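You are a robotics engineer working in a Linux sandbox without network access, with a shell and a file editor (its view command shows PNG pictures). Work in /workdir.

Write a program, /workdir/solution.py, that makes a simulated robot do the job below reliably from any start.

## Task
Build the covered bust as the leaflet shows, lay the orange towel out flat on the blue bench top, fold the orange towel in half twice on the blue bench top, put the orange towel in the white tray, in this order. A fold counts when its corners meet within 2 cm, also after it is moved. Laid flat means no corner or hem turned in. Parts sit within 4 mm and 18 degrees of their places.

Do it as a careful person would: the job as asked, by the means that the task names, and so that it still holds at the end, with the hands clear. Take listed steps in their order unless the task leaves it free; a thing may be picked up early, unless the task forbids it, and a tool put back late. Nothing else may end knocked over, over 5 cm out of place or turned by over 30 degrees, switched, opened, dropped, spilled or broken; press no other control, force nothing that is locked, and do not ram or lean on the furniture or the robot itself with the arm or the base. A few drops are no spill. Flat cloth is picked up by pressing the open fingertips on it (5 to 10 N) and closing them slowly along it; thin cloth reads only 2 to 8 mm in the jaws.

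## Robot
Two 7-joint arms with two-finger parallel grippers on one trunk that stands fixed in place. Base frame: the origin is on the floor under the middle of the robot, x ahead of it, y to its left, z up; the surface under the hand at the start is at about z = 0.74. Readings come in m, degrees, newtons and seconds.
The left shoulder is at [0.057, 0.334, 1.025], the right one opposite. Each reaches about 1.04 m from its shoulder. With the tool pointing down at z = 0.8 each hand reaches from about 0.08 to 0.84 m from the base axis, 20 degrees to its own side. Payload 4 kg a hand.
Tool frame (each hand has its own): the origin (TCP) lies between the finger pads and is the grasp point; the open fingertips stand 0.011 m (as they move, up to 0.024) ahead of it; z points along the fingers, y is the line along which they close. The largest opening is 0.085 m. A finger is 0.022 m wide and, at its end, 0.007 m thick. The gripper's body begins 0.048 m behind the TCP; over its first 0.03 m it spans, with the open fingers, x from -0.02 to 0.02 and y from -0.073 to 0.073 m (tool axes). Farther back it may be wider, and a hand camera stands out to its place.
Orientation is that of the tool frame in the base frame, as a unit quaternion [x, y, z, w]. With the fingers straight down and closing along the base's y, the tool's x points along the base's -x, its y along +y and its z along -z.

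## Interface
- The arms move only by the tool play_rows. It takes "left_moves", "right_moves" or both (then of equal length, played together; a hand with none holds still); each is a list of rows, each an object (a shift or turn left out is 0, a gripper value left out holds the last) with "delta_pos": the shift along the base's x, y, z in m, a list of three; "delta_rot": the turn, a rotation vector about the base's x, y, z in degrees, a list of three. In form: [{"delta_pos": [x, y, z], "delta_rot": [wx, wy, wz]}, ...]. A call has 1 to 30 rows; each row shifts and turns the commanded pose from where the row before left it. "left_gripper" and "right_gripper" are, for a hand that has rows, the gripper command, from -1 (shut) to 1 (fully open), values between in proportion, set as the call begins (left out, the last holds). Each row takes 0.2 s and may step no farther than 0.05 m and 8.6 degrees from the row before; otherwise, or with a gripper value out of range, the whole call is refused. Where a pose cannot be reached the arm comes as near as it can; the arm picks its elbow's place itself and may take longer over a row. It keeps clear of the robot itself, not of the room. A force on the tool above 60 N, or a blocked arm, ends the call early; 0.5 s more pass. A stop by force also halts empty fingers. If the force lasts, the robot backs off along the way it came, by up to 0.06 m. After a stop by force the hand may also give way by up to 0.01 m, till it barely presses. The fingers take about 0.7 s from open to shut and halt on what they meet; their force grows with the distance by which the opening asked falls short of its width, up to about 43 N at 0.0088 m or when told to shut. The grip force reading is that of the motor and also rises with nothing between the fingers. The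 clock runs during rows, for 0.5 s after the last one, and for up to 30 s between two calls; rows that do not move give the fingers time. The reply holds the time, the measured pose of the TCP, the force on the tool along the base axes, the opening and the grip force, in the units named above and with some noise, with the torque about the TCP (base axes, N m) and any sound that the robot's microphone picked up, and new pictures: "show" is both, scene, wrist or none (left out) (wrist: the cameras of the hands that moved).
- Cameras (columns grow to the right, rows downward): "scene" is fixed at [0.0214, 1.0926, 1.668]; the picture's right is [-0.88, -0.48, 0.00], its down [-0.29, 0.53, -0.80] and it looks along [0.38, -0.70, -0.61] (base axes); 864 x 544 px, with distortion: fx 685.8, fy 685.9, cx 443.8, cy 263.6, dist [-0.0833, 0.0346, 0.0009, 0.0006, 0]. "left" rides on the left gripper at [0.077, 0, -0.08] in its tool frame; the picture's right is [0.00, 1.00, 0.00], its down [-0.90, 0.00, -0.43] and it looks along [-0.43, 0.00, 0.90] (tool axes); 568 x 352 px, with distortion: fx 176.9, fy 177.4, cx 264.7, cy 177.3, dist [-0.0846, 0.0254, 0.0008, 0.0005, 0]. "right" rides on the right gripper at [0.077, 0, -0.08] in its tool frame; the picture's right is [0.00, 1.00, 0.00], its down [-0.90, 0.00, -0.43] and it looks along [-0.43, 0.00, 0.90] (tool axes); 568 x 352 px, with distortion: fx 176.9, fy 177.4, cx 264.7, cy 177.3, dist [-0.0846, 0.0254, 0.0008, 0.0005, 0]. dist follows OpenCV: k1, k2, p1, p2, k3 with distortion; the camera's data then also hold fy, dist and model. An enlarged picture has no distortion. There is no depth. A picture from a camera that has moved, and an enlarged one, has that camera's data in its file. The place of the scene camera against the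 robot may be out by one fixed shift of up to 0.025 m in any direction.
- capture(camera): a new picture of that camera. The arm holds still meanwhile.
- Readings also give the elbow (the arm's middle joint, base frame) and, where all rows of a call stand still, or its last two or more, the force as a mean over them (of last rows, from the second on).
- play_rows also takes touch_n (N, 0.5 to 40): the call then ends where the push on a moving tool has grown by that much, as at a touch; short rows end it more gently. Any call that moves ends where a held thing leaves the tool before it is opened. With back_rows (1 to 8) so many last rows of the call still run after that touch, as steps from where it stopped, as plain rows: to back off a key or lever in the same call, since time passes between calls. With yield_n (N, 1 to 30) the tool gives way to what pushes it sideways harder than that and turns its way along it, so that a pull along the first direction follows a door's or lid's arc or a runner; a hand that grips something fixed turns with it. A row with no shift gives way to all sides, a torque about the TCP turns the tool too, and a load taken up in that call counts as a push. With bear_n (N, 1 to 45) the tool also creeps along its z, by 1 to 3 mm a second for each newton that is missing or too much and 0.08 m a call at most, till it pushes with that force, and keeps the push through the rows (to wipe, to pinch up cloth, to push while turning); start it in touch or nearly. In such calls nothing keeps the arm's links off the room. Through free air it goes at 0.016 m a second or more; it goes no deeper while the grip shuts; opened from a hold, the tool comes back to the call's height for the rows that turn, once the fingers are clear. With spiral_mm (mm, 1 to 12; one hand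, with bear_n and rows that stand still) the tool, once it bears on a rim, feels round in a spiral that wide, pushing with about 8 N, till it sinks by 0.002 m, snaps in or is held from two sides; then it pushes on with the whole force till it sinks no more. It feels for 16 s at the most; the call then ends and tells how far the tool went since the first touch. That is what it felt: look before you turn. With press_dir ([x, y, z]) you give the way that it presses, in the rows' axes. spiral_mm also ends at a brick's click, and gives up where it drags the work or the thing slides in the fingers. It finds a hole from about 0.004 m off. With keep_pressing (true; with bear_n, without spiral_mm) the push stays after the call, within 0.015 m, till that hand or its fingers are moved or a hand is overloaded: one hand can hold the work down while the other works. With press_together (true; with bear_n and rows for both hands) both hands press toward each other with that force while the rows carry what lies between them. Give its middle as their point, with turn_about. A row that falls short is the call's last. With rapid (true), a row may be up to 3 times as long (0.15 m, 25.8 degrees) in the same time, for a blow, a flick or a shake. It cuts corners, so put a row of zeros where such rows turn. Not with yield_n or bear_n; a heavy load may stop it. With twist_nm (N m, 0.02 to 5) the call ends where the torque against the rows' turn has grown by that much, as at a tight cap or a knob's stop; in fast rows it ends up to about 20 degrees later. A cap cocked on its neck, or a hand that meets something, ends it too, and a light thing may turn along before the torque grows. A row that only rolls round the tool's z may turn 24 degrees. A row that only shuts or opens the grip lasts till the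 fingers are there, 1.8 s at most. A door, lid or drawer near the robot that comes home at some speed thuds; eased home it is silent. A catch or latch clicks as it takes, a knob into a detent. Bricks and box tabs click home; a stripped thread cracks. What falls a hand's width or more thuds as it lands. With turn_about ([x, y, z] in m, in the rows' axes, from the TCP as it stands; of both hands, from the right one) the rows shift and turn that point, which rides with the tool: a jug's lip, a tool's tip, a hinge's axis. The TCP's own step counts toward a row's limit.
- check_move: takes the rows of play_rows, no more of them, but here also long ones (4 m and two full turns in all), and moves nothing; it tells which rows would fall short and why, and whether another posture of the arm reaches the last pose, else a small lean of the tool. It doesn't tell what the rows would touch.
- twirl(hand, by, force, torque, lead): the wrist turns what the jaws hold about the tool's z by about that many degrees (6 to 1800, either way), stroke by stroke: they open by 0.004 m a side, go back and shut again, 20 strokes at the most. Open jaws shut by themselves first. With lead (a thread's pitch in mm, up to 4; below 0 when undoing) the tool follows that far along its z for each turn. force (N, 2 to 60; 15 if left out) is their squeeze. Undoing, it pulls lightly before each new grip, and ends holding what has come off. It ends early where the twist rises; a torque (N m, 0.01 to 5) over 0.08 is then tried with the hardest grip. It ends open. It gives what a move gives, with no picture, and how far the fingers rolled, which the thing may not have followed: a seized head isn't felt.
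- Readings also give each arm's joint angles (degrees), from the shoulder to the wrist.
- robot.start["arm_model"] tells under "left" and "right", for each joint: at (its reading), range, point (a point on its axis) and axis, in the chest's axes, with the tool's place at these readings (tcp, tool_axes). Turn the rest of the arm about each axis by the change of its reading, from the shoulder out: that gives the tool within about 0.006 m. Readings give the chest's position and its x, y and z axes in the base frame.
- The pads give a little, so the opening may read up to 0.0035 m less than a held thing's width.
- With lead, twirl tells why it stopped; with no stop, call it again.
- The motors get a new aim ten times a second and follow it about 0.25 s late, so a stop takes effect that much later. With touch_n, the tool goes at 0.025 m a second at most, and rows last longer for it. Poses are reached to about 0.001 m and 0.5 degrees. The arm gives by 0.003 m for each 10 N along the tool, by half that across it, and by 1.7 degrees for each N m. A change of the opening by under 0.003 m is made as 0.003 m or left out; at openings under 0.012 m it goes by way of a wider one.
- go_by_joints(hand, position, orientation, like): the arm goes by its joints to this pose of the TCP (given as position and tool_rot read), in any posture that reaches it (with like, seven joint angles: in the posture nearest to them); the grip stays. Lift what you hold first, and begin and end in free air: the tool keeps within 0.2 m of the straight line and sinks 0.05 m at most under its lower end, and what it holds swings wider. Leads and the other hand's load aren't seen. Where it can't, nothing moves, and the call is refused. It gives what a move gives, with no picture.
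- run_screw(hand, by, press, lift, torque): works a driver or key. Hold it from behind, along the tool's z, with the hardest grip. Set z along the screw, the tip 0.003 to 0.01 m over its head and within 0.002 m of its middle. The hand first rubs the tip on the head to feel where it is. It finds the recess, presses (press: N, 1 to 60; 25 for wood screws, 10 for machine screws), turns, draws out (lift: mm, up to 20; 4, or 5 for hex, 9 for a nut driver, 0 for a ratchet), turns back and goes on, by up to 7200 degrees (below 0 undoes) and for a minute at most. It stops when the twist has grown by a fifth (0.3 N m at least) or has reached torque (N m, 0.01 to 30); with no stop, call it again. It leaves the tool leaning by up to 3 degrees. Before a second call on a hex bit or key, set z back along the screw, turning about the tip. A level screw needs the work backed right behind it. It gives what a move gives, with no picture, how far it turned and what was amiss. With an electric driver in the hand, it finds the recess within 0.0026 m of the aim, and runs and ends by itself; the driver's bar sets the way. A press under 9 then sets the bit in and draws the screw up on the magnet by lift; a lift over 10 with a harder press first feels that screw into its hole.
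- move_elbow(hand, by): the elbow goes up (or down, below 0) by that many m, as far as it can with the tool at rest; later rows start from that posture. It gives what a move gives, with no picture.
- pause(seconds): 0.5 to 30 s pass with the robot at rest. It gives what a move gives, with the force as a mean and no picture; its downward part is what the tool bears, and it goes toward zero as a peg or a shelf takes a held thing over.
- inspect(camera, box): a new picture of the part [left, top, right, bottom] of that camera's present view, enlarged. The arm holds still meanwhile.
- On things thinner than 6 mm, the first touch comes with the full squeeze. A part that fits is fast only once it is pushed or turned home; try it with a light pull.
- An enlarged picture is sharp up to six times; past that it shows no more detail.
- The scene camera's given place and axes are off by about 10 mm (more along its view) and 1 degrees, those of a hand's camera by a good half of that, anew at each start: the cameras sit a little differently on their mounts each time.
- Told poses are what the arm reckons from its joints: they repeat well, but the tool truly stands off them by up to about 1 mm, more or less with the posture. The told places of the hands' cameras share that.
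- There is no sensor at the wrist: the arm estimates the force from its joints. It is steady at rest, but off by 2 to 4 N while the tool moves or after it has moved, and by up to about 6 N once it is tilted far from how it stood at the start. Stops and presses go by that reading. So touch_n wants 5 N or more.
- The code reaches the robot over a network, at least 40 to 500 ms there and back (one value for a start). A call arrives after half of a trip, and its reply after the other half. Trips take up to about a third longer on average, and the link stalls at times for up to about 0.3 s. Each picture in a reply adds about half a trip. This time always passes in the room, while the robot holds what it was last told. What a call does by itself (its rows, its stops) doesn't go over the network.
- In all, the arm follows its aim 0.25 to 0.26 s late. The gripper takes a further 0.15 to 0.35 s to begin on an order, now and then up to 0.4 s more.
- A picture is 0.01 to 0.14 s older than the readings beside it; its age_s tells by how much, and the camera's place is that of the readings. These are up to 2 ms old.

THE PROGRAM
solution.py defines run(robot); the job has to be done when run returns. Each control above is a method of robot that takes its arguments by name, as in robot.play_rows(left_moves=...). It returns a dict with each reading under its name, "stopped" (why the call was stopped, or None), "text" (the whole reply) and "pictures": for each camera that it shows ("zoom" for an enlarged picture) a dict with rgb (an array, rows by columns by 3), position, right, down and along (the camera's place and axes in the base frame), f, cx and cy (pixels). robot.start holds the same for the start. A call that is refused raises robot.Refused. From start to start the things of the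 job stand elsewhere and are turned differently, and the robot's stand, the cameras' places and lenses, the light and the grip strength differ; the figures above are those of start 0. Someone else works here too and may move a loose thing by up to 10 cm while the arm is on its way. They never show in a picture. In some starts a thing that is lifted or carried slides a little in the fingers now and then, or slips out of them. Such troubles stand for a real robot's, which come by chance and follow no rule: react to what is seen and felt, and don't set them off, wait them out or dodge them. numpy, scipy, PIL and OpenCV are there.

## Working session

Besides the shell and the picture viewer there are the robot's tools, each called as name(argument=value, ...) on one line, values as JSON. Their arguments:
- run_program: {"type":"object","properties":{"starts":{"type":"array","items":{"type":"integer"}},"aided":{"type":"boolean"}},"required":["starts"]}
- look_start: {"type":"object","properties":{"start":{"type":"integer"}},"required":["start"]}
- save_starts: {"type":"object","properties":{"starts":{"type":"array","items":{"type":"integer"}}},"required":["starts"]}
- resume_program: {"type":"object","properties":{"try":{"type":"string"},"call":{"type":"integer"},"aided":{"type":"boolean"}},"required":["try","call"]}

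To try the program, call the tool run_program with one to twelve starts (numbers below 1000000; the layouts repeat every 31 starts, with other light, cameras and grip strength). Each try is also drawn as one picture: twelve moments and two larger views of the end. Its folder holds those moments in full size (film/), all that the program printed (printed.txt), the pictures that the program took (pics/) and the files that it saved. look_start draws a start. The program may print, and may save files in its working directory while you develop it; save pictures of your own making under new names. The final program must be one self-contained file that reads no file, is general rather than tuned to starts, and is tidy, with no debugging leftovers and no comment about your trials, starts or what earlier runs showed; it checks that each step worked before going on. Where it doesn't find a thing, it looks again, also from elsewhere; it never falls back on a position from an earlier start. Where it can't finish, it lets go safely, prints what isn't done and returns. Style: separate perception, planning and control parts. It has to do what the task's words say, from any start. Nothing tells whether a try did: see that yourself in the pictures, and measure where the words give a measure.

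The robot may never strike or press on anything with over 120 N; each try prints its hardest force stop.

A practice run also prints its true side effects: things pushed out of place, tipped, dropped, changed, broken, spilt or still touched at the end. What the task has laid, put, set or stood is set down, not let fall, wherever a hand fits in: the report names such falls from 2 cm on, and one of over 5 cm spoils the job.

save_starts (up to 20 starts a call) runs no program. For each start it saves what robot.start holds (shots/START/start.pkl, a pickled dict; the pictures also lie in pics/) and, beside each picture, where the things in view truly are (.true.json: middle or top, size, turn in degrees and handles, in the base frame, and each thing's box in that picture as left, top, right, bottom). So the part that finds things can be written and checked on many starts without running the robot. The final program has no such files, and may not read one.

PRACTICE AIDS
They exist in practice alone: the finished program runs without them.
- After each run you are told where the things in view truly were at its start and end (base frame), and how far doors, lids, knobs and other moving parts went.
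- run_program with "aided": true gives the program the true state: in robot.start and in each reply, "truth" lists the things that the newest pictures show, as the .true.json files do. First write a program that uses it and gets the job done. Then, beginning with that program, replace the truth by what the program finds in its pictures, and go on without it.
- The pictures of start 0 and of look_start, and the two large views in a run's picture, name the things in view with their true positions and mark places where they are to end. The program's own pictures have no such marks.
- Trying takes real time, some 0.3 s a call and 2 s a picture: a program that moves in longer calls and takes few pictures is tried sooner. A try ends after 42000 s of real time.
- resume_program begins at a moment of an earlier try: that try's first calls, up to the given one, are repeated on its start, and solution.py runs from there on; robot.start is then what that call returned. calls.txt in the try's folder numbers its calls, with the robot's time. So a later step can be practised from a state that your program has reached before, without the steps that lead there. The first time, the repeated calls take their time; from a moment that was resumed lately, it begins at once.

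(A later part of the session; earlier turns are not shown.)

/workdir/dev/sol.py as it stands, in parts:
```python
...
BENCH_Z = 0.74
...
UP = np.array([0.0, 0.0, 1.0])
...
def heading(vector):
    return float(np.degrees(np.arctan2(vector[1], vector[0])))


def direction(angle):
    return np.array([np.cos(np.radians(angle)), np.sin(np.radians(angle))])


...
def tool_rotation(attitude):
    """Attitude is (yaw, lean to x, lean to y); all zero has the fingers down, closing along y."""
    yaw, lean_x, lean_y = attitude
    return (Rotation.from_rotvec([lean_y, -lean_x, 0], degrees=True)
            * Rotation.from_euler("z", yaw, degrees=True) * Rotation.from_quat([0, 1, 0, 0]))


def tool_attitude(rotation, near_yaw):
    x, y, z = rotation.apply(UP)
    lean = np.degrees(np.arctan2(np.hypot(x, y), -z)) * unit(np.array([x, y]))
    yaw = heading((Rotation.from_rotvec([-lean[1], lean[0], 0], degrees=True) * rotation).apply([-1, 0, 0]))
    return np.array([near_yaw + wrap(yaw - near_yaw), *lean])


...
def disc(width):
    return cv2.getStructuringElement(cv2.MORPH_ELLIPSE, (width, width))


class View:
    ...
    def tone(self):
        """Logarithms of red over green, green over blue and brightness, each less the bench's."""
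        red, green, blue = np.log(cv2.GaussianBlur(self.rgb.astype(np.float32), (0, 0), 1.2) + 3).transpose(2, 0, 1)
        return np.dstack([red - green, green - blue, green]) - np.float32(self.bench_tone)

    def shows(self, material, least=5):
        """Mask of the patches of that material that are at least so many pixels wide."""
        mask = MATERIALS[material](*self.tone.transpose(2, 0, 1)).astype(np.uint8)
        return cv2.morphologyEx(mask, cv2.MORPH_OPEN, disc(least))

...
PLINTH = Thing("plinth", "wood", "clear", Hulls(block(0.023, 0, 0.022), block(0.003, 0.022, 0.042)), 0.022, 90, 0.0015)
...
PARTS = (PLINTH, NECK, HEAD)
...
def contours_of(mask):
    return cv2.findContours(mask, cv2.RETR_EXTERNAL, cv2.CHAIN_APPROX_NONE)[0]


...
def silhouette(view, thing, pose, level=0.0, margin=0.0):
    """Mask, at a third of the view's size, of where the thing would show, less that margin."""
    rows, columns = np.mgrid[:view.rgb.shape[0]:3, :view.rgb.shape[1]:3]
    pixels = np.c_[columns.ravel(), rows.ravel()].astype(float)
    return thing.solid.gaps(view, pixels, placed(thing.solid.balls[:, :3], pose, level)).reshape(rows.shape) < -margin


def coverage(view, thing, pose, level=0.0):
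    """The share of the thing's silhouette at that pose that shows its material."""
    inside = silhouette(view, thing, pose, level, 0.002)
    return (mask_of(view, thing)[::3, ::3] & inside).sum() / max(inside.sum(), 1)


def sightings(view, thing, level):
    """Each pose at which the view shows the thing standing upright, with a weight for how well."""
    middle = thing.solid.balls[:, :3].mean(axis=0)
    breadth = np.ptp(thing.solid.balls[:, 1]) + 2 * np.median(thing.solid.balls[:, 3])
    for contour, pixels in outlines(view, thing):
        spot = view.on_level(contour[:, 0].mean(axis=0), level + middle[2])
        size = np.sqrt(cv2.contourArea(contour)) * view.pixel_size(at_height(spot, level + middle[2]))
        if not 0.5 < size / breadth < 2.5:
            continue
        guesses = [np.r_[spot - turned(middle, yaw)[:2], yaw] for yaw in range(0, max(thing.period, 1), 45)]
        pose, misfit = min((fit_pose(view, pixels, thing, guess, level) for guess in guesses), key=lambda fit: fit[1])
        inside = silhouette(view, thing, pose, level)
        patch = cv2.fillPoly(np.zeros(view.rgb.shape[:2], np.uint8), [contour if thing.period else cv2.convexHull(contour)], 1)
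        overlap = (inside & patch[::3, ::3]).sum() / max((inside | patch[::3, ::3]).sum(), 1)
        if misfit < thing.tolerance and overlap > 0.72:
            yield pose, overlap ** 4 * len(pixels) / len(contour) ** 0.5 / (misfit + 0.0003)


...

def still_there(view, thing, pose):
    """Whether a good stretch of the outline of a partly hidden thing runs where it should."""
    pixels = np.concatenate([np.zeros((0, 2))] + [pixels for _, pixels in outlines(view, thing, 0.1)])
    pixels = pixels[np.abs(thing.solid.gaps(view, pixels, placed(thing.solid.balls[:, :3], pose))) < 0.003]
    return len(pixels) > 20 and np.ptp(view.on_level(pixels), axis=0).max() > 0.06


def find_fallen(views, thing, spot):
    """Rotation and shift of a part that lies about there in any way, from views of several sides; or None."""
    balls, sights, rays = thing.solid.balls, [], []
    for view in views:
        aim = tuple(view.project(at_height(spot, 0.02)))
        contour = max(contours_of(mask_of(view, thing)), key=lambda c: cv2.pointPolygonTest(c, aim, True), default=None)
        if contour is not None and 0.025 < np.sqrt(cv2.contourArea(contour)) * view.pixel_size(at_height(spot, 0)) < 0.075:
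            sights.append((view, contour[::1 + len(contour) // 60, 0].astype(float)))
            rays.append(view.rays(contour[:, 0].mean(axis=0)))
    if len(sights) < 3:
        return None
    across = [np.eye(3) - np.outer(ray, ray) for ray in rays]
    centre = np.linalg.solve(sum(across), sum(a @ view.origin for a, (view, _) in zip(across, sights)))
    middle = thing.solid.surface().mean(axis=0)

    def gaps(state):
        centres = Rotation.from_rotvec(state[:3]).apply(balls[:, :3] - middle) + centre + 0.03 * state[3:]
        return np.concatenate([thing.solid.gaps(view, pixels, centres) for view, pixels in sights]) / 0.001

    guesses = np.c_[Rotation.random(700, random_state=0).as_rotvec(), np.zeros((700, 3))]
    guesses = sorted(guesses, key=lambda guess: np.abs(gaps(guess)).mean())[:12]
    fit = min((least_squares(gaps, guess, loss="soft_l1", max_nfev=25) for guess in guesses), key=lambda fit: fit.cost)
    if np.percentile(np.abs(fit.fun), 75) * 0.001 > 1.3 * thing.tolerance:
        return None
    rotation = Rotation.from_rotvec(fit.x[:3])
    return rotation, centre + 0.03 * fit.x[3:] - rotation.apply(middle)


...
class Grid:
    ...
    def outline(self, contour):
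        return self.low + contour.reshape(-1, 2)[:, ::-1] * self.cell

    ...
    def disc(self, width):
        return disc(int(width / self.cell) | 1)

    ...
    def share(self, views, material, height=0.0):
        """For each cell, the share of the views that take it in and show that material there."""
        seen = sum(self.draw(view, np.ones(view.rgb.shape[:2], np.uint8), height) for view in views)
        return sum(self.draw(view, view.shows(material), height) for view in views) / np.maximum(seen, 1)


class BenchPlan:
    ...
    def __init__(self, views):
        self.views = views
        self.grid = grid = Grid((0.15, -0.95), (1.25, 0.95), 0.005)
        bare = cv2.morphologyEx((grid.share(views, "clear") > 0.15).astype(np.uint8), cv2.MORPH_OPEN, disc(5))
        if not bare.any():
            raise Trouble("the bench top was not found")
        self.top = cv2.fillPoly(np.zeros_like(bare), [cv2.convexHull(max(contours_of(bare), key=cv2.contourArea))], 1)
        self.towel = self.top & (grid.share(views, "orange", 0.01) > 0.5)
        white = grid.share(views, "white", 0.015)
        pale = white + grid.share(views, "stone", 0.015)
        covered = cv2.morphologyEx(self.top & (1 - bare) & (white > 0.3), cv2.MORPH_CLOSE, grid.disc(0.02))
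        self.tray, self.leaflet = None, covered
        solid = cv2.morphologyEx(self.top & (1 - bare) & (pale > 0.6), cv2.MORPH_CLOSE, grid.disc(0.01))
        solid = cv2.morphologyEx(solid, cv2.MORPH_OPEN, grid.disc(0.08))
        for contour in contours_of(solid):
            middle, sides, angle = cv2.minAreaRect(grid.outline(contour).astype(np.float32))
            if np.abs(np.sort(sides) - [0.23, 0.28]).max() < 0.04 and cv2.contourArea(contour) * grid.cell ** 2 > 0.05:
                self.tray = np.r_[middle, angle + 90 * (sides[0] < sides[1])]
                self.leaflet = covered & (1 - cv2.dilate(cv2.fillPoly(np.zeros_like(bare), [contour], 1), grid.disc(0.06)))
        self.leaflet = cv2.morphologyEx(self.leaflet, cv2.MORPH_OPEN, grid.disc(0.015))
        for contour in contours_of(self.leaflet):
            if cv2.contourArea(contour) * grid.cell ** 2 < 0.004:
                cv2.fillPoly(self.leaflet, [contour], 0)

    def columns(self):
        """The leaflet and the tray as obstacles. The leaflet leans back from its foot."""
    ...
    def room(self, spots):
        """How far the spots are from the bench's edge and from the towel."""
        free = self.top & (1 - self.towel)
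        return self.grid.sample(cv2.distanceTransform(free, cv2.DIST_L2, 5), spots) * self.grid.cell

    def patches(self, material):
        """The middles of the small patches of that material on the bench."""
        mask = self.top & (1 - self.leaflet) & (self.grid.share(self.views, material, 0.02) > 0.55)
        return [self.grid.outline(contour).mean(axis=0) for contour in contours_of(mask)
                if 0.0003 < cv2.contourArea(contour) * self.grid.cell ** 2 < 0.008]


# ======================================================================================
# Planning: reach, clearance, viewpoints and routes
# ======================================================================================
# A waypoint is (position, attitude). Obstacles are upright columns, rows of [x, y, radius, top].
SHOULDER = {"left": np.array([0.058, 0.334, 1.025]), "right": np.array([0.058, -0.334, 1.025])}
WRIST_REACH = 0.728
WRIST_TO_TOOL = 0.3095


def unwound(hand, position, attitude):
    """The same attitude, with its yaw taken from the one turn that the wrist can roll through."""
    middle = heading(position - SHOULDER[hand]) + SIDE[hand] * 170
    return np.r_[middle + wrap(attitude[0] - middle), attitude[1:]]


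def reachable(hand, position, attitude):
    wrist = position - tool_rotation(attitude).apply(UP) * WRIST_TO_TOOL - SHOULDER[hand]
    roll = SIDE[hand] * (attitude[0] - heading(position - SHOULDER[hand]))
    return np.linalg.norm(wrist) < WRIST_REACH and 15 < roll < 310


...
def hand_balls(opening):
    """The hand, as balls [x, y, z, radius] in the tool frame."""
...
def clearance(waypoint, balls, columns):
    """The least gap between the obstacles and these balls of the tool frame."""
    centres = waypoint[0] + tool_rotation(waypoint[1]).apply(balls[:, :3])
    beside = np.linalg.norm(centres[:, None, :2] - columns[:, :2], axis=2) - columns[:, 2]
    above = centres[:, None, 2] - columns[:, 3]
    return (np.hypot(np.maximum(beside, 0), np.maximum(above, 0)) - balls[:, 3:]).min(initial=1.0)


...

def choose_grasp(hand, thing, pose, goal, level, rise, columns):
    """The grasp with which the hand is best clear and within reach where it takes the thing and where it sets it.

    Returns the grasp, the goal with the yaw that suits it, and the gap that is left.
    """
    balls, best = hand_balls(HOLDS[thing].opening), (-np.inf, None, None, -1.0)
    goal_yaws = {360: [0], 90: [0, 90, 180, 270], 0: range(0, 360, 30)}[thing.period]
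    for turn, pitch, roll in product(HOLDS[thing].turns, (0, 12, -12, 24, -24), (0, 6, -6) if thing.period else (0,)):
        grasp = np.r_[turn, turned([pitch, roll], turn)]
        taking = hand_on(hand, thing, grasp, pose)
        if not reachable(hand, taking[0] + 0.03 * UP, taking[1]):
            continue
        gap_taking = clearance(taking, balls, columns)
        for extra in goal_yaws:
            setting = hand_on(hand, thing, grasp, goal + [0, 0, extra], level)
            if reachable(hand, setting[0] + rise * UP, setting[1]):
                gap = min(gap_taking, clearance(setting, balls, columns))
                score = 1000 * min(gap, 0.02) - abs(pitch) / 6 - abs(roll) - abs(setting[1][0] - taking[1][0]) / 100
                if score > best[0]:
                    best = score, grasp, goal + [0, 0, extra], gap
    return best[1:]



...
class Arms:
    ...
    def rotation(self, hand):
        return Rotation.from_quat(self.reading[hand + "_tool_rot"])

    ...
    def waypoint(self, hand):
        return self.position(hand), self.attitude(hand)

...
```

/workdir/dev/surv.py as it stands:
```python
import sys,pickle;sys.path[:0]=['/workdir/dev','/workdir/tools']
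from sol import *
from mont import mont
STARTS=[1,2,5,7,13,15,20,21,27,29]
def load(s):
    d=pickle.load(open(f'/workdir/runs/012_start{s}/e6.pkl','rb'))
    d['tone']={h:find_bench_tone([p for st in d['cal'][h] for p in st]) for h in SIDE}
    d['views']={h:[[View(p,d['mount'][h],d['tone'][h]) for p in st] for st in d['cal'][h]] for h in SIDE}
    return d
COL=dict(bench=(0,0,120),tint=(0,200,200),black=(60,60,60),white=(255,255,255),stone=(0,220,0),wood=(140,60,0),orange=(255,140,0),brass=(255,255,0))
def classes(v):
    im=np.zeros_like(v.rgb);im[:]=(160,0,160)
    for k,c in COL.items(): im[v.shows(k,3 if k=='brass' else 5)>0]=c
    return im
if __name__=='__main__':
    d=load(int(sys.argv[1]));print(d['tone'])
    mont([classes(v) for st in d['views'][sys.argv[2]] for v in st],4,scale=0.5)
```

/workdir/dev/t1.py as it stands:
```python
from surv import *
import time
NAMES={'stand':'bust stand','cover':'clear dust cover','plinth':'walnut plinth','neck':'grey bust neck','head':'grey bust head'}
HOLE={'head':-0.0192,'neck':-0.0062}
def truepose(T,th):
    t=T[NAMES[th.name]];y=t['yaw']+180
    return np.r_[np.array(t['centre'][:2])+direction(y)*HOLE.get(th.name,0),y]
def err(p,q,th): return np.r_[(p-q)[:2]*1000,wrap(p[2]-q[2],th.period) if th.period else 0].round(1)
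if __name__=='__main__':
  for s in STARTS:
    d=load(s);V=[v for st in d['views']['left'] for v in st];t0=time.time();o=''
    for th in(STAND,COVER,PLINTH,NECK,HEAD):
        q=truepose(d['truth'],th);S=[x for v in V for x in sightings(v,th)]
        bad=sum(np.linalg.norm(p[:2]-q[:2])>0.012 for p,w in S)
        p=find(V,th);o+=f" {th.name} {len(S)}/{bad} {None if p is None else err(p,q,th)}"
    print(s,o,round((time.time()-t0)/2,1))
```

```bash
cd /workdir; python3 - <<'EOF'
p='src/25_bench.py';s=open(p).read()
s=s.replace('''        self.tray, self.leaflet = None, covered
''','''        self.tray, self.in_tray = None, np.zeros_like(bare)
''')
s=s.replace('''                self.leaflet = covered & (1 - cv2.dilate(cv2.fillPoly(np.zeros_like(bare), [contour], 1), grid.disc(0.06)))
        self.leaflet = cv2.morphologyEx(self.leaflet, cv2.MORPH_OPEN, grid.disc(0.015))
''','''                self.in_tray = cv2.dilate(cv2.fillPoly(np.zeros_like(bare), [contour], 1), grid.disc(0.03))
        self.leaflet = cv2.morphologyEx(covered & (1 - self.in_tray), cv2.MORPH_OPEN, grid.disc(0.015))
''')
s=s[:s.index('    def patches(')]+'''    def patches(self, material):
        """The middles of the small patches of that material on the bench, the largest first."""
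        mask = self.top & (1 - self.in_tray) & (self.grid.share(self.views, material, 0.015) > 0.5)
        mask &= 1 - cv2.dilate(self.leaflet, self.grid.disc(0.01))
        contours = sorted(contours_of(cv2.morphologyEx(mask, cv2.MORPH_OPEN, disc(3))), key=cv2.contourArea, reverse=True)
        return [self.grid.outline(contour).mean(axis=0) for contour in contours
                if 0.0003 < cv2.contourArea(contour) * self.grid.cell ** 2 < 0.005]


'''
s=s.replace('''        self.leaflet = cv2.morphologyEx(covered & (1 - self.in_tray), cv2.MORPH_OPEN, grid.disc(0.015))
        for contour in contours_of(self.leaflet):
            if cv2.contourArea(contour) * grid.cell ** 2 < 0.004:
                cv2.fillPoly(self.leaflet, [contour], 0)
''','''        self.leaflet = np.zeros_like(bare)
        for contour in contours_of(cv2.morphologyEx(covered & (1 - self.in_tray), cv2.MORPH_OPEN, grid.disc(0.015))):
            if cv2.contourArea(contour) * grid.cell ** 2 > 0.008:
                cv2.fillPoly(self.leaflet, [contour], 1)
''')
open(p,'w').write(s)

p='src/20_things.py';s=open(p).read()
a=s.index('def coverage(');b=s.index('def sightings(')
s=s[:a]+'''def gone(view, thing, pose, level=0.0):
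    """Whether bare bench shows where the thing should be."""
    inside = silhouette(view, thing, pose, level, 0.003)
    bare = view.shows("bench", 9)[::3, ::3] & (view.tone[::3, ::3, 2] > -0.6)
    return (bare & inside).sum() > 0.12 * inside.sum()


'''+s[b:]
a=s.index('def still_there(');b=s.index('def find_fallen(')
s=s[:a]+s[b:]
open(p,'w').write(s)

p='src/40_plan.py';s=open(p).read()
s=s.replace('''def choose_grasp(hand, thing, pose, goal, level, rise, columns):
    """The grasp with which the hand is best clear and within reach where it takes the thing and where it sets it.

    Returns the grasp, the goal with the yaw that suits it, and the gap that is left.
    """''','''def choose_grasp(hand, thing, pose, goal, level, rise, columns):
    """The grasp with which the hand is best clear and within reach where it takes the thing and where it sets it.

    Returns the grasp, the goal with the yaw that suits it, and the gap that is left.
    """''')
s=s.rstrip('\n')+'''


def free_spots(plan, columns):
    """Spots in front of the left arm with room round them, the roomiest first."""
    spots = np.array(list(product(np.arange(0.4, 0.68, 0.03), np.arange(0.0, 0.62, 0.03))))
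    gaps = (np.linalg.norm(spots[:, None] - columns[:, :2], axis=2) - columns[:, 2]).min(axis=1, initial=1.0)
    return spots[np.argsort(-np.minimum(gaps, plan.room(spots) + 0.03))]


def grasps_of_fallen(points):
    """Firm grasps (waypoint, width, flaw) with level jaws of a thing with these points on its surface."""
    middle, grasps = points.mean(axis=0), []
    pads = np.array(list(product(np.arange(-0.04, 0.041, 0.005), np.arange(-0.05, 0.03, 0.005))))
    for yaw, pitch in product(range(0, 180, 10), range(-60, 61, 12)):
        attitude = np.r_[yaw, pitch * direction(yaw)]
        tool = tool_rotation(attitude)
        local = tool.inv().apply(points - middle)
        beside, ahead = (local[:, ::2] - pads[:, None]).transpose(2, 0, 1)
        outside = np.maximum(np.abs(beside) - 0.011, ahead - FINGERTIP)
        for pad, edge, depth in zip(pads, outside, ahead):
            firm, loose = local[edge < -0.002], local[edge < 0.003]
            if len(firm) < 12 or depth.min() < -0.04:
                continue
            touches = [np.average(firm, axis=0, weights=np.exp(side * firm[:, 1] / 0.0007)) for side in (1, -1)]
            width = np.ptp(firm[:, 1])
            slope, skew = np.ptp(loose[:, 1]) - width, np.linalg.norm((touches[0] - touches[1])[::2])
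            if 0.006 < width < 0.064 and slope < 0.004 and skew < 0.002 + 0.2 * width:
                centre = np.mean(touches, axis=0)
                position = middle + tool.apply([pad[0], centre[1], pad[1]])
                flaw = 2 * slope + skew + 0.15 * np.linalg.norm(centre)
                grasps += [((position, attitude + [turn, 0, 0]), width, flaw) for turn in (0, 180)]
    return sorted(grasps, key=lambda grasp: grasp[2])


def over_bench(waypoint, opening):
    """Whether fingertips, knuckles and camera stay above the bench."""
    tips = [[x, side * (opening / 2 + 0.007), FINGERTIP + 0.002, 0.001] for x in (-0.011, 0.011) for side in (1, -1)]
    balls = np.vstack([tips, hand_balls(opening) + [0, 0, 0, 0.002]])
    balls = balls[(balls[:, 2] > FINGERTIP) | (balls[:, 2] < -0.02)]
    return (waypoint[0][2] + tool_rotation(waypoint[1]).apply(balls[:, :3])[:, 2] - balls[:, 3]).min() > BENCH_Z


def righting_moves(hand, thing, rotation, shift, spot, columns):
    """Moves (taking, setting, width) that stand a fallen part up on the spot, or else lay it there the handy way round."""
    def workable(waypoint, opening):
        return (over_bench(waypoint, opening) and reachable(hand, waypoint[0] + 0.06 * UP, waypoint[1])
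                and np.linalg.norm(waypoint[1][1:]) < 65 and clearance(waypoint, hand_balls(opening), columns) > 0.004)

    surface = thing.solid.surface()
    shift = shift + (BENCH_Z - (rotation.apply(surface) + shift)[:, 2].min()) * UP
    grasps = [((position, unwound(hand, position, attitude)), width)
              for (position, attitude), width, _ in grasps_of_fallen(rotation.apply(surface) + shift)]
    grasps = [(taking, width) for taking, width in grasps if workable(taking, width + 0.018)]
    handy = heading(SHOULDER[hand][:2] - spot) - heading(rotation.apply(UP))
    upright = [(Rotation.from_euler("z", yaw, degrees=True), BENCH_Z) for yaw in range(0, 360, 30)]
    for goals in (upright, [(Rotation.from_euler("z", handy, degrees=True) * rotation, shift[2])]):
        for taking, width in grasps:
            settings = []
            for goal, height in goals:
                change = goal * rotation.inv()
                position = change.apply(taking[0] - shift) + np.r_[spot, height]
                attitude = unwound(hand, position, tool_attitude(change * tool_rotation(taking[1]), 0))
                if np.linalg.norm(attitude[1:]) > 65:
                    break
                if workable((position, attitude), width + 0.018):
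                    settings.append((position, attitude))
            if settings:
                yield taking, min(settings, key=lambda end: np.linalg.norm((end[1] - taking[1]) * [0.3, 1, 1])), width


'''
s=s.replace('''WRIST_TO_TOOL = 0.3095
''','''WRIST_TO_TOOL = 0.3095
FINGERTIP = 0.022
''')
open(p,'w').write(s)
EOF
cat src/*.py > dev/sol.py; cd dev; cat > t9.py <<'EOF'
from t1 import *
def stable(th):
    S=th.solid.surface()
    # centre of mass by sampling
    if th is PLINTH: com=np.array([0,0,0.012])
    else:
        B=th.solid.balls;X=np.random.default_rng(0).uniform([-0.03,-0.03,0],[0.07,0.03,0.07],(200000,3))
        com=X[(np.linalg.norm(X[:,None]-B[:,:3],axis=2)<B[:,3]).any(1)].mean(0)
    W=Rotation.random(3000,random_state=1).apply(UP);h=((S-com)@W.T).max(0)
    nb=cKDTree(W).query(W,14)[1];nxt=nb[np.arange(len(W)),h[nb].argmin(1)]
    for _ in range(12): nxt=nxt[nxt]
    u,c=np.unique(nxt,return_counts=True)
    return [(W[i],n/3000) for i,n in zip(u,c) if n>90]
if __name__=='__main__':
  for th in PARTS:
    for w,p in stable(th):
        R0=Rotation.align_vectors([[0,0,-1]],[w])[0];o=''
        if w[2]<-0.97: print(th.name,'upright',p);continue
        for yaw in (0,90,180,270):
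            R=Rotation.from_euler('z',yaw-heading(R0.apply(UP)),degrees=True)*R0;t0=time.time()
            m=next(righting_moves('left',th,R,np.array([0.55,0.3,0.76]),np.array([0.5,0.4]),np.zeros((0,4))),None)
            if m is None: o+=' | None';continue
            ch=tool_rotation(m[1][1])*tool_rotation(m[0][1]).inv()
            o+=f" | up {(ch*R).apply(UP)[2]:.1f} w{m[2]*1000:.0f} lean {np.linalg.norm(m[0][1][1:]):.0f}>{np.linalg.norm(m[1][1][1:]):.0f} at {(R.inv().apply(m[0][0]-[0.55,0.3,0.76])*1000).round()} {time.time()-t0:.0f}s"
        print(th.name,w.round(2),round(p,2),o)
EOF
python3 t9.py
```

```text
plinth [0.03 0.72 0.7 ] 0.04  | up -0.7 w56 lean 24>24 at [  6.   2. -14.] 4s | up -0.7 w46 lean 48>48 at [ -0.  -8. -17.] 4s | up -0.7 w46 lean 48>48 at [-0. -8. -7.] 4s | up -0.7 w46 lean 48>48 at [ -0.  -8. -17.] 4s
plinth [ 0.01 -0.42 -0.91] 0.04  | up 1.0 w46 lean 24>1 at [ 0. -4. 32.] 5s | up 1.0 w46 lean 24>1 at [ 0. -4. 32.] 5s | up 1.0 w46 lean 24>1 at [ 0. -4. 32.] 5s | up 1.0 w46 lean 24>1 at [ 0. -4. 32.] 5s
plinth [ 0.02 -1.   -0.  ] 0.1  | up 1.0 w46 lean 36>54 at [-0. 13. 34.] 5s | up 1.0 w46 lean 36>54 at [-0. 13. 34.] 5s | up 1.0 w46 lean 60>30 at [-0.  7. 37.] 5s | up 1.0 w46 lean 36>54 at [-0. 13. 34.] 6s
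plinth [-0.7   0.    0.72] 0.04  | up -0.7 w54 lean 24>24 at [31. -1. -5.] 5s | up -0.7 w46 lean 60>60 at [19. -0. 10.] 5s | up -0.7 w46 lean 60>60 at [19. -0. 10.] 4s | up -0.7 w46 lean 60>60 at [19. -0. 10.] 4s
plinth [ 0.72 -0.01  0.69] 0.07  | up -0.7 w49 lean 0>0 at [-33.   3.  10.] 5s | up -0.7 w46 lean 60>60 at [-31.   0.  25.] 5s | up -0.7 w46 lean 60>60 at [-31.   0.  25.] 4s | up -0.7 w46 lean 60>60 at [-31.   0.  25.] 4s
plinth [ 1.   -0.    0.01] 0.08  | up 1.0 w46 lean 36>55 at [-13.   0.  34.] 5s | up 1.0 w46 lean 36>55 at [-13.   0.  34.] 5s | up 1.0 w46 lean 48>43 at [-10.   0.  36.] 5s | up 1.0 w46 lean 36>55 at [-13.   0.  34.] 5s
plinth [ 0.02 -0.7   0.72] 0.06  | up -0.7 w53 lean 12>12 at [ -6.  -3. -18.] 4s | up -0.7 w46 lean 48>48 at [-0.  7. -7.] 4s | up -0.7 w46 lean 48>48 at [-0.  7. -7.] 4s | up -0.7 w46 lean 48>48 at [-0.  7. -7.] 4s
plinth [0.   1.   0.06] 0.05  | up 1.0 w46 lean 36>57 at [ -0. -14.  34.] 5s | up 1.0 w46 lean 36>57 at [ -0. -14.  34.] 5s | up 1.0 w46 lean 48>45 at [ -0. -11.  35.] 5s | up 1.0 w46 lean 36>57 at [ -0. -14.  34.] 5s
plinth [-1.   -0.02  0.  ] 0.05  | up 1.0 w46 lean 36>54 at [13.  0. 34.] 6s | up 1.0 w46 lean 36>54 at [13.  0. 34.] 5s | up 1.0 w46 lean 60>30 at [ 7.  0. 37.] 5s | up 1.0 w46 lean 36>54 at [13.  0. 34.] 5s
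plinth upright 0.221
neck [ 0.77  0.63 -0.08] 0.07  | up 1.0 w39 lean 36>50 at [-5. -9. 35.] 4s | up 1.0 w39 lean 48>39 at [ -2. -10.  38.] 4s | up 1.0 w39 lean 48>39 at [ -2. -10.  38.] 4s | up 1.0 w39 lean 48>39 at [ -2. -10.  38.] 4s
neck [-0.12 -0.99  0.08] 0.06  | up 1.0 w36 lean 36>64 at [21. 12. 53.] 4s | up 1.0 w36 lean 60>45 at [23.  7. 57.] 4s | up 1.0 w36 lean 60>45 at [23.  7. 57.] 4s | up 1.0 w36 lean 60>45 at [21. 20. 49.] 4s
neck [-0.49 -0.85  0.19] 0.05  | up 1.0 w40 lean 36>65 at [17. 21. 21.] 4s | up 1.0 w36 lean 48>56 at [23. 10. 51.] 4s | up 1.0 w36 lean 48>56 at [23. 10. 51.] 4s | up 1.0 w36 lean 48>56 at [23. 10. 51.] 4s
neck [ 0.7  -0.71 -0.06] 0.05  | up 1.0 w37 lean 24>64 at [ 3. 13. 52.] 4s | up 1.0 w37 lean 48>39 at [-3. 14. 49.] 4s | up 1.0 w37 lean 48>39 at [-3. 14. 49.] 4s | up 1.0 w37 lean 48>39 at [-3. 14. 49.] 4s
neck upright 0.125
neck [-0.9  -0.34  0.28] 0.04  | up -0.3 w60 lean 48>48 at [24.  9. 19.] 4s | up 1.0 w30 lean 48>58 at [36.  9. 51.] 4s | up 1.0 w30 lean 48>58 at [36.  9. 51.] 4s | up 1.0 w30 lean 48>58 at [36.  9. 51.] 4s
neck [ 0.79 -0.6  -0.1 ] 0.04  | up 1.0 w38 lean 24>62 at [-2.  2. 56.] 4s | up 1.0 w38 lean 24>62 at [-2.  2. 56.] 4s | up 1.0 w38 lean 24>62 at [-2.  2. 56.] 4s | up 1.0 w38 lean 24>62 at [-2.  2. 56.] 4s
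neck [-0.25 -0.96  0.11] 0.04  | up 1.0 w35 lean 36>63 at [19. 15. 49.] 4s | up 1.0 w36 lean 60>46 at [23. 15. 52.] 4s | up 1.0 w36 lean 60>46 at [23. 15. 52.] 4s | up 1.0 w36 lean 60>46 at [23. 15. 52.] 4s
neck [-0.97 -0.08  0.23] 0.04  | up -0.2 w60 lean 0>0 at [27.  4. 19.] 5s | up 1.0 w34 lean 60>45 at [19. -2. 54.] 4s | up 1.0 w34 lean 60>45 at [19. -2. 54.] 4s | up 1.0 w34 lean 60>45 at [19. -2. 54.] 4s
neck [-0.71  0.64  0.28] 0.04  | up -0.3 w58 lean 24>24 at [ 23. -14.  19.] 4s | up 1.0 w36 lean 60>47 at [ 25. -12.  46.] 4s | up 1.0 w36 lean 60>47 at [ 25. -12.  46.] 4s | up 1.0 w36 lean 60>47 at [ 25. -12.  46.] 4s
neck [-0.06  1.    0.07] 0.13  | up 1.0 w44 lean 36>60 at [  6. -12.  55.] 3s | up 1.0 w44 lean 36>60 at [  6. -12.  55.] 3s | up 1.0 w44 lean 36>60 at [  6. -12.  55.] 4s | up 1.0 w44 lean 36>60 at [  6. -12.  55.] 4s
neck [-0.93  0.19  0.3 ] 0.07  | up -0.3 w43 lean 24>24 at [ 30. -14.  39.] 4s | up 1.0 w34 lean 48>60 at [33. -3. 49.] 4s | up 1.0 w34 lean 60>48 at [32. -2. 49.] 4s | up 1.0 w34 lean 48>60 at [33. -3. 49.] 4s
neck [0.31 0.95 0.04] 0.04  | up 1.0 w39 lean 36>57 at [  3. -16.  33.] 4s | up 1.0 w39 lean 48>45 at [  3. -18.  33.] 4s | up 1.0 w39 lean 48>45 at [  3. -18.  33.] 4s | up 1.0 w39 lean 48>45 at [  3. -18.  33.] 4s
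neck [ 0.15 -0.99  0.03] 0.08  | up 1.0 w37 lean 36>58 at [12. 12. 48.] 4s | up 1.0 w38 lean 48>45 at [ 7. 18. 40.] 4s | up 1.0 w38 lean 48>45 at [ 7. 18. 40.] 4s | up 1.0 w38 lean 48>45 at [ 7. 18. 40.] 4s
head [-0.97 -0.13  0.18] 0.03  | up 1.0 w39 lean 36>65 at [18.  3. 37.] 4s | up 1.0 w39 lean 60>41 at [16.  3. 40.] 4s | up 1.0 w39 lean 60>41 at [16.  3. 40.] 4s | up 1.0 w39 lean 60>41 at [16.  3. 40.] 4s
head [0.16 0.99 0.06] 0.29  | up 1.0 w44 lean 36>60 at [ -7. -15.  40.] 4s | up 1.0 w16 lean 60>35 at [ -7. -28.  48.] 4s | up 1.0 w16 lean 60>35 at [ -7. -28.  48.] 4s | up 1.0 w16 lean 60>35 at [ -7. -28.  48.] 4s
head [ 0.6  -0.12  0.79] 0.03  | up -0.8 w41 lean 12>12 at [-33.  12. -23.] 5s | up -0.8 w39 lean 36>36 at [-36.   5.  12.] 5s | up -0.8 w39 lean 36>36 at [-36.   5.  12.] 5s | up -0.8 w39 lean 36>36 at [-36.   5.  12.] 5s
head [ 0.24 -0.97  0.06] 0.29  | up 1.0 w15 lean 36>57 at [-8. 34. 43.] 4s | up 1.0 w16 lean 48>45 at [-7. 31. 43.] 4s | up 1.0 w16 lean 48>45 at [-7. 31. 43.] 4s | up 1.0 w16 lean 48>45 at [-7. 31. 43.] 4s
head upright 0.185
```

```bash
cd /workdir; ls -la src; tail -30 src/25_bench.py | head -20; grep -n "def " src/40_plan.py
```

```text
total 68
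drwxr-xr-x  2 agent agent  4096 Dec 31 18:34 .
drwxr-xr-x 10 agent agent  4096 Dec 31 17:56 ..
-rw-r--r--  1 agent agent  2227 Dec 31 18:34 00_head.py
-rw-r--r--  1 agent agent  6863 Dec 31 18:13 10_camera.py
-rw-r--r--  1 agent agent 11651 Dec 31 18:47 20_things.py
-rw-r--r--  1 agent agent  5142 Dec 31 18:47 25_bench.py
-rw-r--r--  1 agent agent 11924 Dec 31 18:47 40_plan.py
-rw-r--r--  1 agent agent  5581 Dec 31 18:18 50_control.py
-rw-r--r--  1 agent agent  7579 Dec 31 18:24 60_bust.py
                self.tray = np.r_[middle, angle + 90 * (sides[0] < sides[1])]
                self.in_tray = cv2.dilate(cv2.fillPoly(np.zeros_like(bare), [contour], 1), grid.disc(0.03))
        self.leaflet = np.zeros_like(bare)
        for contour in contours_of(cv2.morphologyEx(covered & (1 - self.in_tray), cv2.MORPH_OPEN, grid.disc(0.015))):
            if cv2.contourArea(contour) * grid.cell ** 2 > 0.008:
                cv2.fillPoly(self.leaflet, [contour], 1)

    def columns(self):
        """The leaflet and the tray as obstacles. The leaflet leans back from its foot."""
        rim = [self.grid.outline(contour[::4]) for contour in contours_of(self.leaflet)]
        columns = [[*spot, 0.012, BENCH_Z + 0.27] for spots in rim for spot in spots]
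        if self.tray is not None:
            spots = placed([[x, y, 0] for x in np.linspace(-0.12, 0.12, 7) for y in np.linspace(-0.095, 0.095, 6)], self.tray)
            columns += [[*spot[:2], 0.025, BENCH_Z + 0.03] for spot in spots]
        return np.reshape(columns, (-1, 4))

    def room(self, spots):
        """How far the spots are from the bench's edge and from the towel."""
        free = self.top & (1 - self.towel)
        return self.grid.sample(cv2.distanceTransform(free, cv2.DIST_L2, 5), spots) * self.grid.cell
12:def unwound(hand, position, attitude):
18:def reachable(hand, position, attitude):
24:def leaned_to_reach(hand, position, attitude):
31:def hand_balls(opening):
41:def columns_of(thing, pose, level=0.0):
51:def clearance(waypoint, balls, columns):
59:def route(hand, start, goal, balls, columns):
71:def viewpoint(target, attitude, distance, lean=0.0):
78:def best_viewpoint(hand, target, offset, near_yaw, columns):
112:def seat_pose(thing, stand):
117:def hand_on(hand, thing, grasp, pose, level=0.0):
123:def choose_grasp(hand, thing, pose, goal, level, rise, columns):
146:def free_spots(plan, columns):
153:def grasps_of_fallen(points):
178:def over_bench(waypoint, opening):
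186:def righting_moves(hand, thing, rotation, shift, spot, columns):
188:    def workable(waypoint, opening):
```

```bash
cd /workdir; python3 - <<'EOF'
import pickle
for s in range(31):
    d=pickle.load(open(f'shots/{s}/start.pkl','rb'))
    print(s,[round(v,2) for v in d['left_position']],[round(v) for v in d['left_joint angles']],[round(v,2) for v in d['right_position']],[round(v) for v in d['right_joint angles']])
EOF
```

```text
0 [0.46, 0.3, 1.09] [-38, 21, -61, 85, 18, 85, 157] [0.45, -0.11, 1.08] [12, 20, -25, 78, 8, 84, 143]
1 [0.52, 0.17, 1.01] [-5, 31, -41, 79, 21, 78, 143] [0.5, -0.21, 1.01] [-18, 31, -54, 84, 26, 78, 142]
2 [0.53, 0.11, 1.03] [7, 33, -32, 69, 17, 82, 142] [0.49, -0.24, 1.01] [-25, 31, -60, 88, 28, 77, 142]
3 [0.48, 0.26, 1.04] [141, -47, 83, 89, 47, 95, 125] [0.49, -0.23, 1.07] [-27, 32, -68, 79, 29, 88, 141]
4 [0.5, 0.22, 1.05] [-25, 35, -69, 81, 32, 86, 138] [0.51, -0.2, 1.02] [-14, 31, -52, 81, 25, 79, 142]
5 [0.49, 0.24, 1.05] [-6, 20, -24, 84, 8, 78, 161] [0.52, -0.17, 1.03] [-8, 31, -46, 77, 22, 81, 143]
6 [0.45, 0.3, 1.04] [-43, 28, -73, 91, 27, 81, 148] [0.45, -0.08, 1.05] [19, 23, -21, 78, 8, 80, 140]
7 [0.57, 0.36, 1.0] [19, 32, 41, 76, -21, 79, -159] [0.37, -0.03, 1.02] [40, 19, -5, 89, 2, 72, 135]
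8 [0.47, 0.27, 1.05] [138, -46, 82, 90, 46, 96, 127] [0.44, -0.12, 1.08] [8, 20, -31, 77, 10, 85, 142]
9 [0.51, 0.32, 1.01] [-37, 35, -64, 86, 31, 79, 151] [0.44, -0.14, 1.05] [0, 19, -36, 87, 12, 78, 142]
10 [0.49, 0.24, 1.0] [-30, 39, -74, 89, 38, 81, 133] [0.51, -0.19, 1.02] [-12, 32, -51, 80, 25, 79, 141]
11 [0.53, 0.25, 1.03] [-26, 40, -70, 78, 37, 87, 139] [0.44, -0.12, 1.09] [7, 20, -31, 78, 10, 85, 142]
12 [0.45, 0.31, 1.09] [-46, 24, -73, 85, 23, 88, 153] [0.37, -0.05, 1.06] [33, 16, -12, 86, 3, 78, 135]
13 [0.52, 0.37, 1.04] [28, 27, 52, 82, -21, 82, -156] [0.54, -0.1, 1.0] [10, 36, -30, 71, 17, 78, 141]
14 [0.49, 0.24, 1.03] [-19, 25, -47, 86, 18, 77, 151] [0.43, -0.15, 1.05] [-5, 19, -42, 87, 13, 79, 142]
15 [0.5, 0.21, 1.03] [-15, 30, -50, 82, 23, 79, 145] [0.48, -0.25, 1.07] [-29, 30, -66, 81, 27, 86, 144]
16 [0.51, 0.19, 1.04] [-6, 28, -38, 78, 17, 80, 148] [0.5, -0.22, 1.02] [-22, 31, -59, 85, 27, 79, 142]
17 [0.45, 0.31, 1.06] [-48, 39, -93, 89, 39, 93, 135] [0.45, -0.11, 1.06] [6, 22, -34, 81, 12, 80, 140]
18 [0.48, 0.25, 1.05] [-20, 24, -47, 84, 17, 80, 153] [0.44, -0.12, 1.04] [4, 22, -35, 85, 12, 78, 140]
19 [0.51, 0.2, 1.05] [-6, 26, -36, 78, 15, 81, 151] [0.48, -0.25, 1.05] [-28, 29, -63, 84, 26, 83, 145]
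20 [0.45, 0.3, 1.1] [-44, 27, -76, 82, 26, 91, 149] [0.51, -0.19, 1.05] [-10, 29, -46, 77, 21, 83, 145]
21 [0.49, 0.24, 1.04] [-16, 22, -39, 85, 14, 77, 155] [0.44, -0.15, 1.09] [0, 18, -37, 80, 11, 86, 144]
22 [0.53, 0.12, 1.02] [6, 33, -32, 71, 17, 80, 143] [0.49, -0.23, 1.01] [-25, 33, -63, 86, 30, 78, 140]
23 [0.51, 0.36, 0.99] [27, 27, 47, 90, -20, 72, -157] [0.51, -0.18, 1.0] [-10, 33, -47, 81, 24, 76, 141]
24 [0.54, 0.46, 1.02] [13, 32, 48, 77, -23, 81, -146] [0.46, -0.05, 1.0] [22, 28, -21, 80, 10, 73, 136]
25 [0.43, 0.15, 1.1] [6, 16, -28, 79, 7, 86, 147] [0.43, -0.16, 1.08] [-7, 18, -45, 83, 13, 84, 143]
26 [0.51, 0.36, 1.05] [21, 22, 38, 82, -14, 80, -163] [0.53, -0.1, 1.02] [10, 34, -29, 69, 16, 81, 142]
27 [0.41, 0.2, 1.08] [-27, 20, -66, 88, 18, 84, 141] [0.5, -0.21, 1.05] [-17, 30, -55, 78, 24, 84, 143]
28 [0.49, 0.23, 1.05] [-13, 24, -38, 82, 15, 79, 154] [0.52, -0.17, 1.02] [-5, 31, -42, 78, 20, 79, 144]
29 [0.48, 0.25, 1.0] [-12, 23, -32, 91, 13, 70, 157] [0.48, -0.25, 1.06] [-34, 35, -78, 82, 34, 89, 138]
30 [0.51, 0.19, 0.99] [-9, 30, -43, 84, 21, 74, 145] [0.5, -0.2, 1.01] [-18, 33, -56, 83, 27, 78, 140]
```

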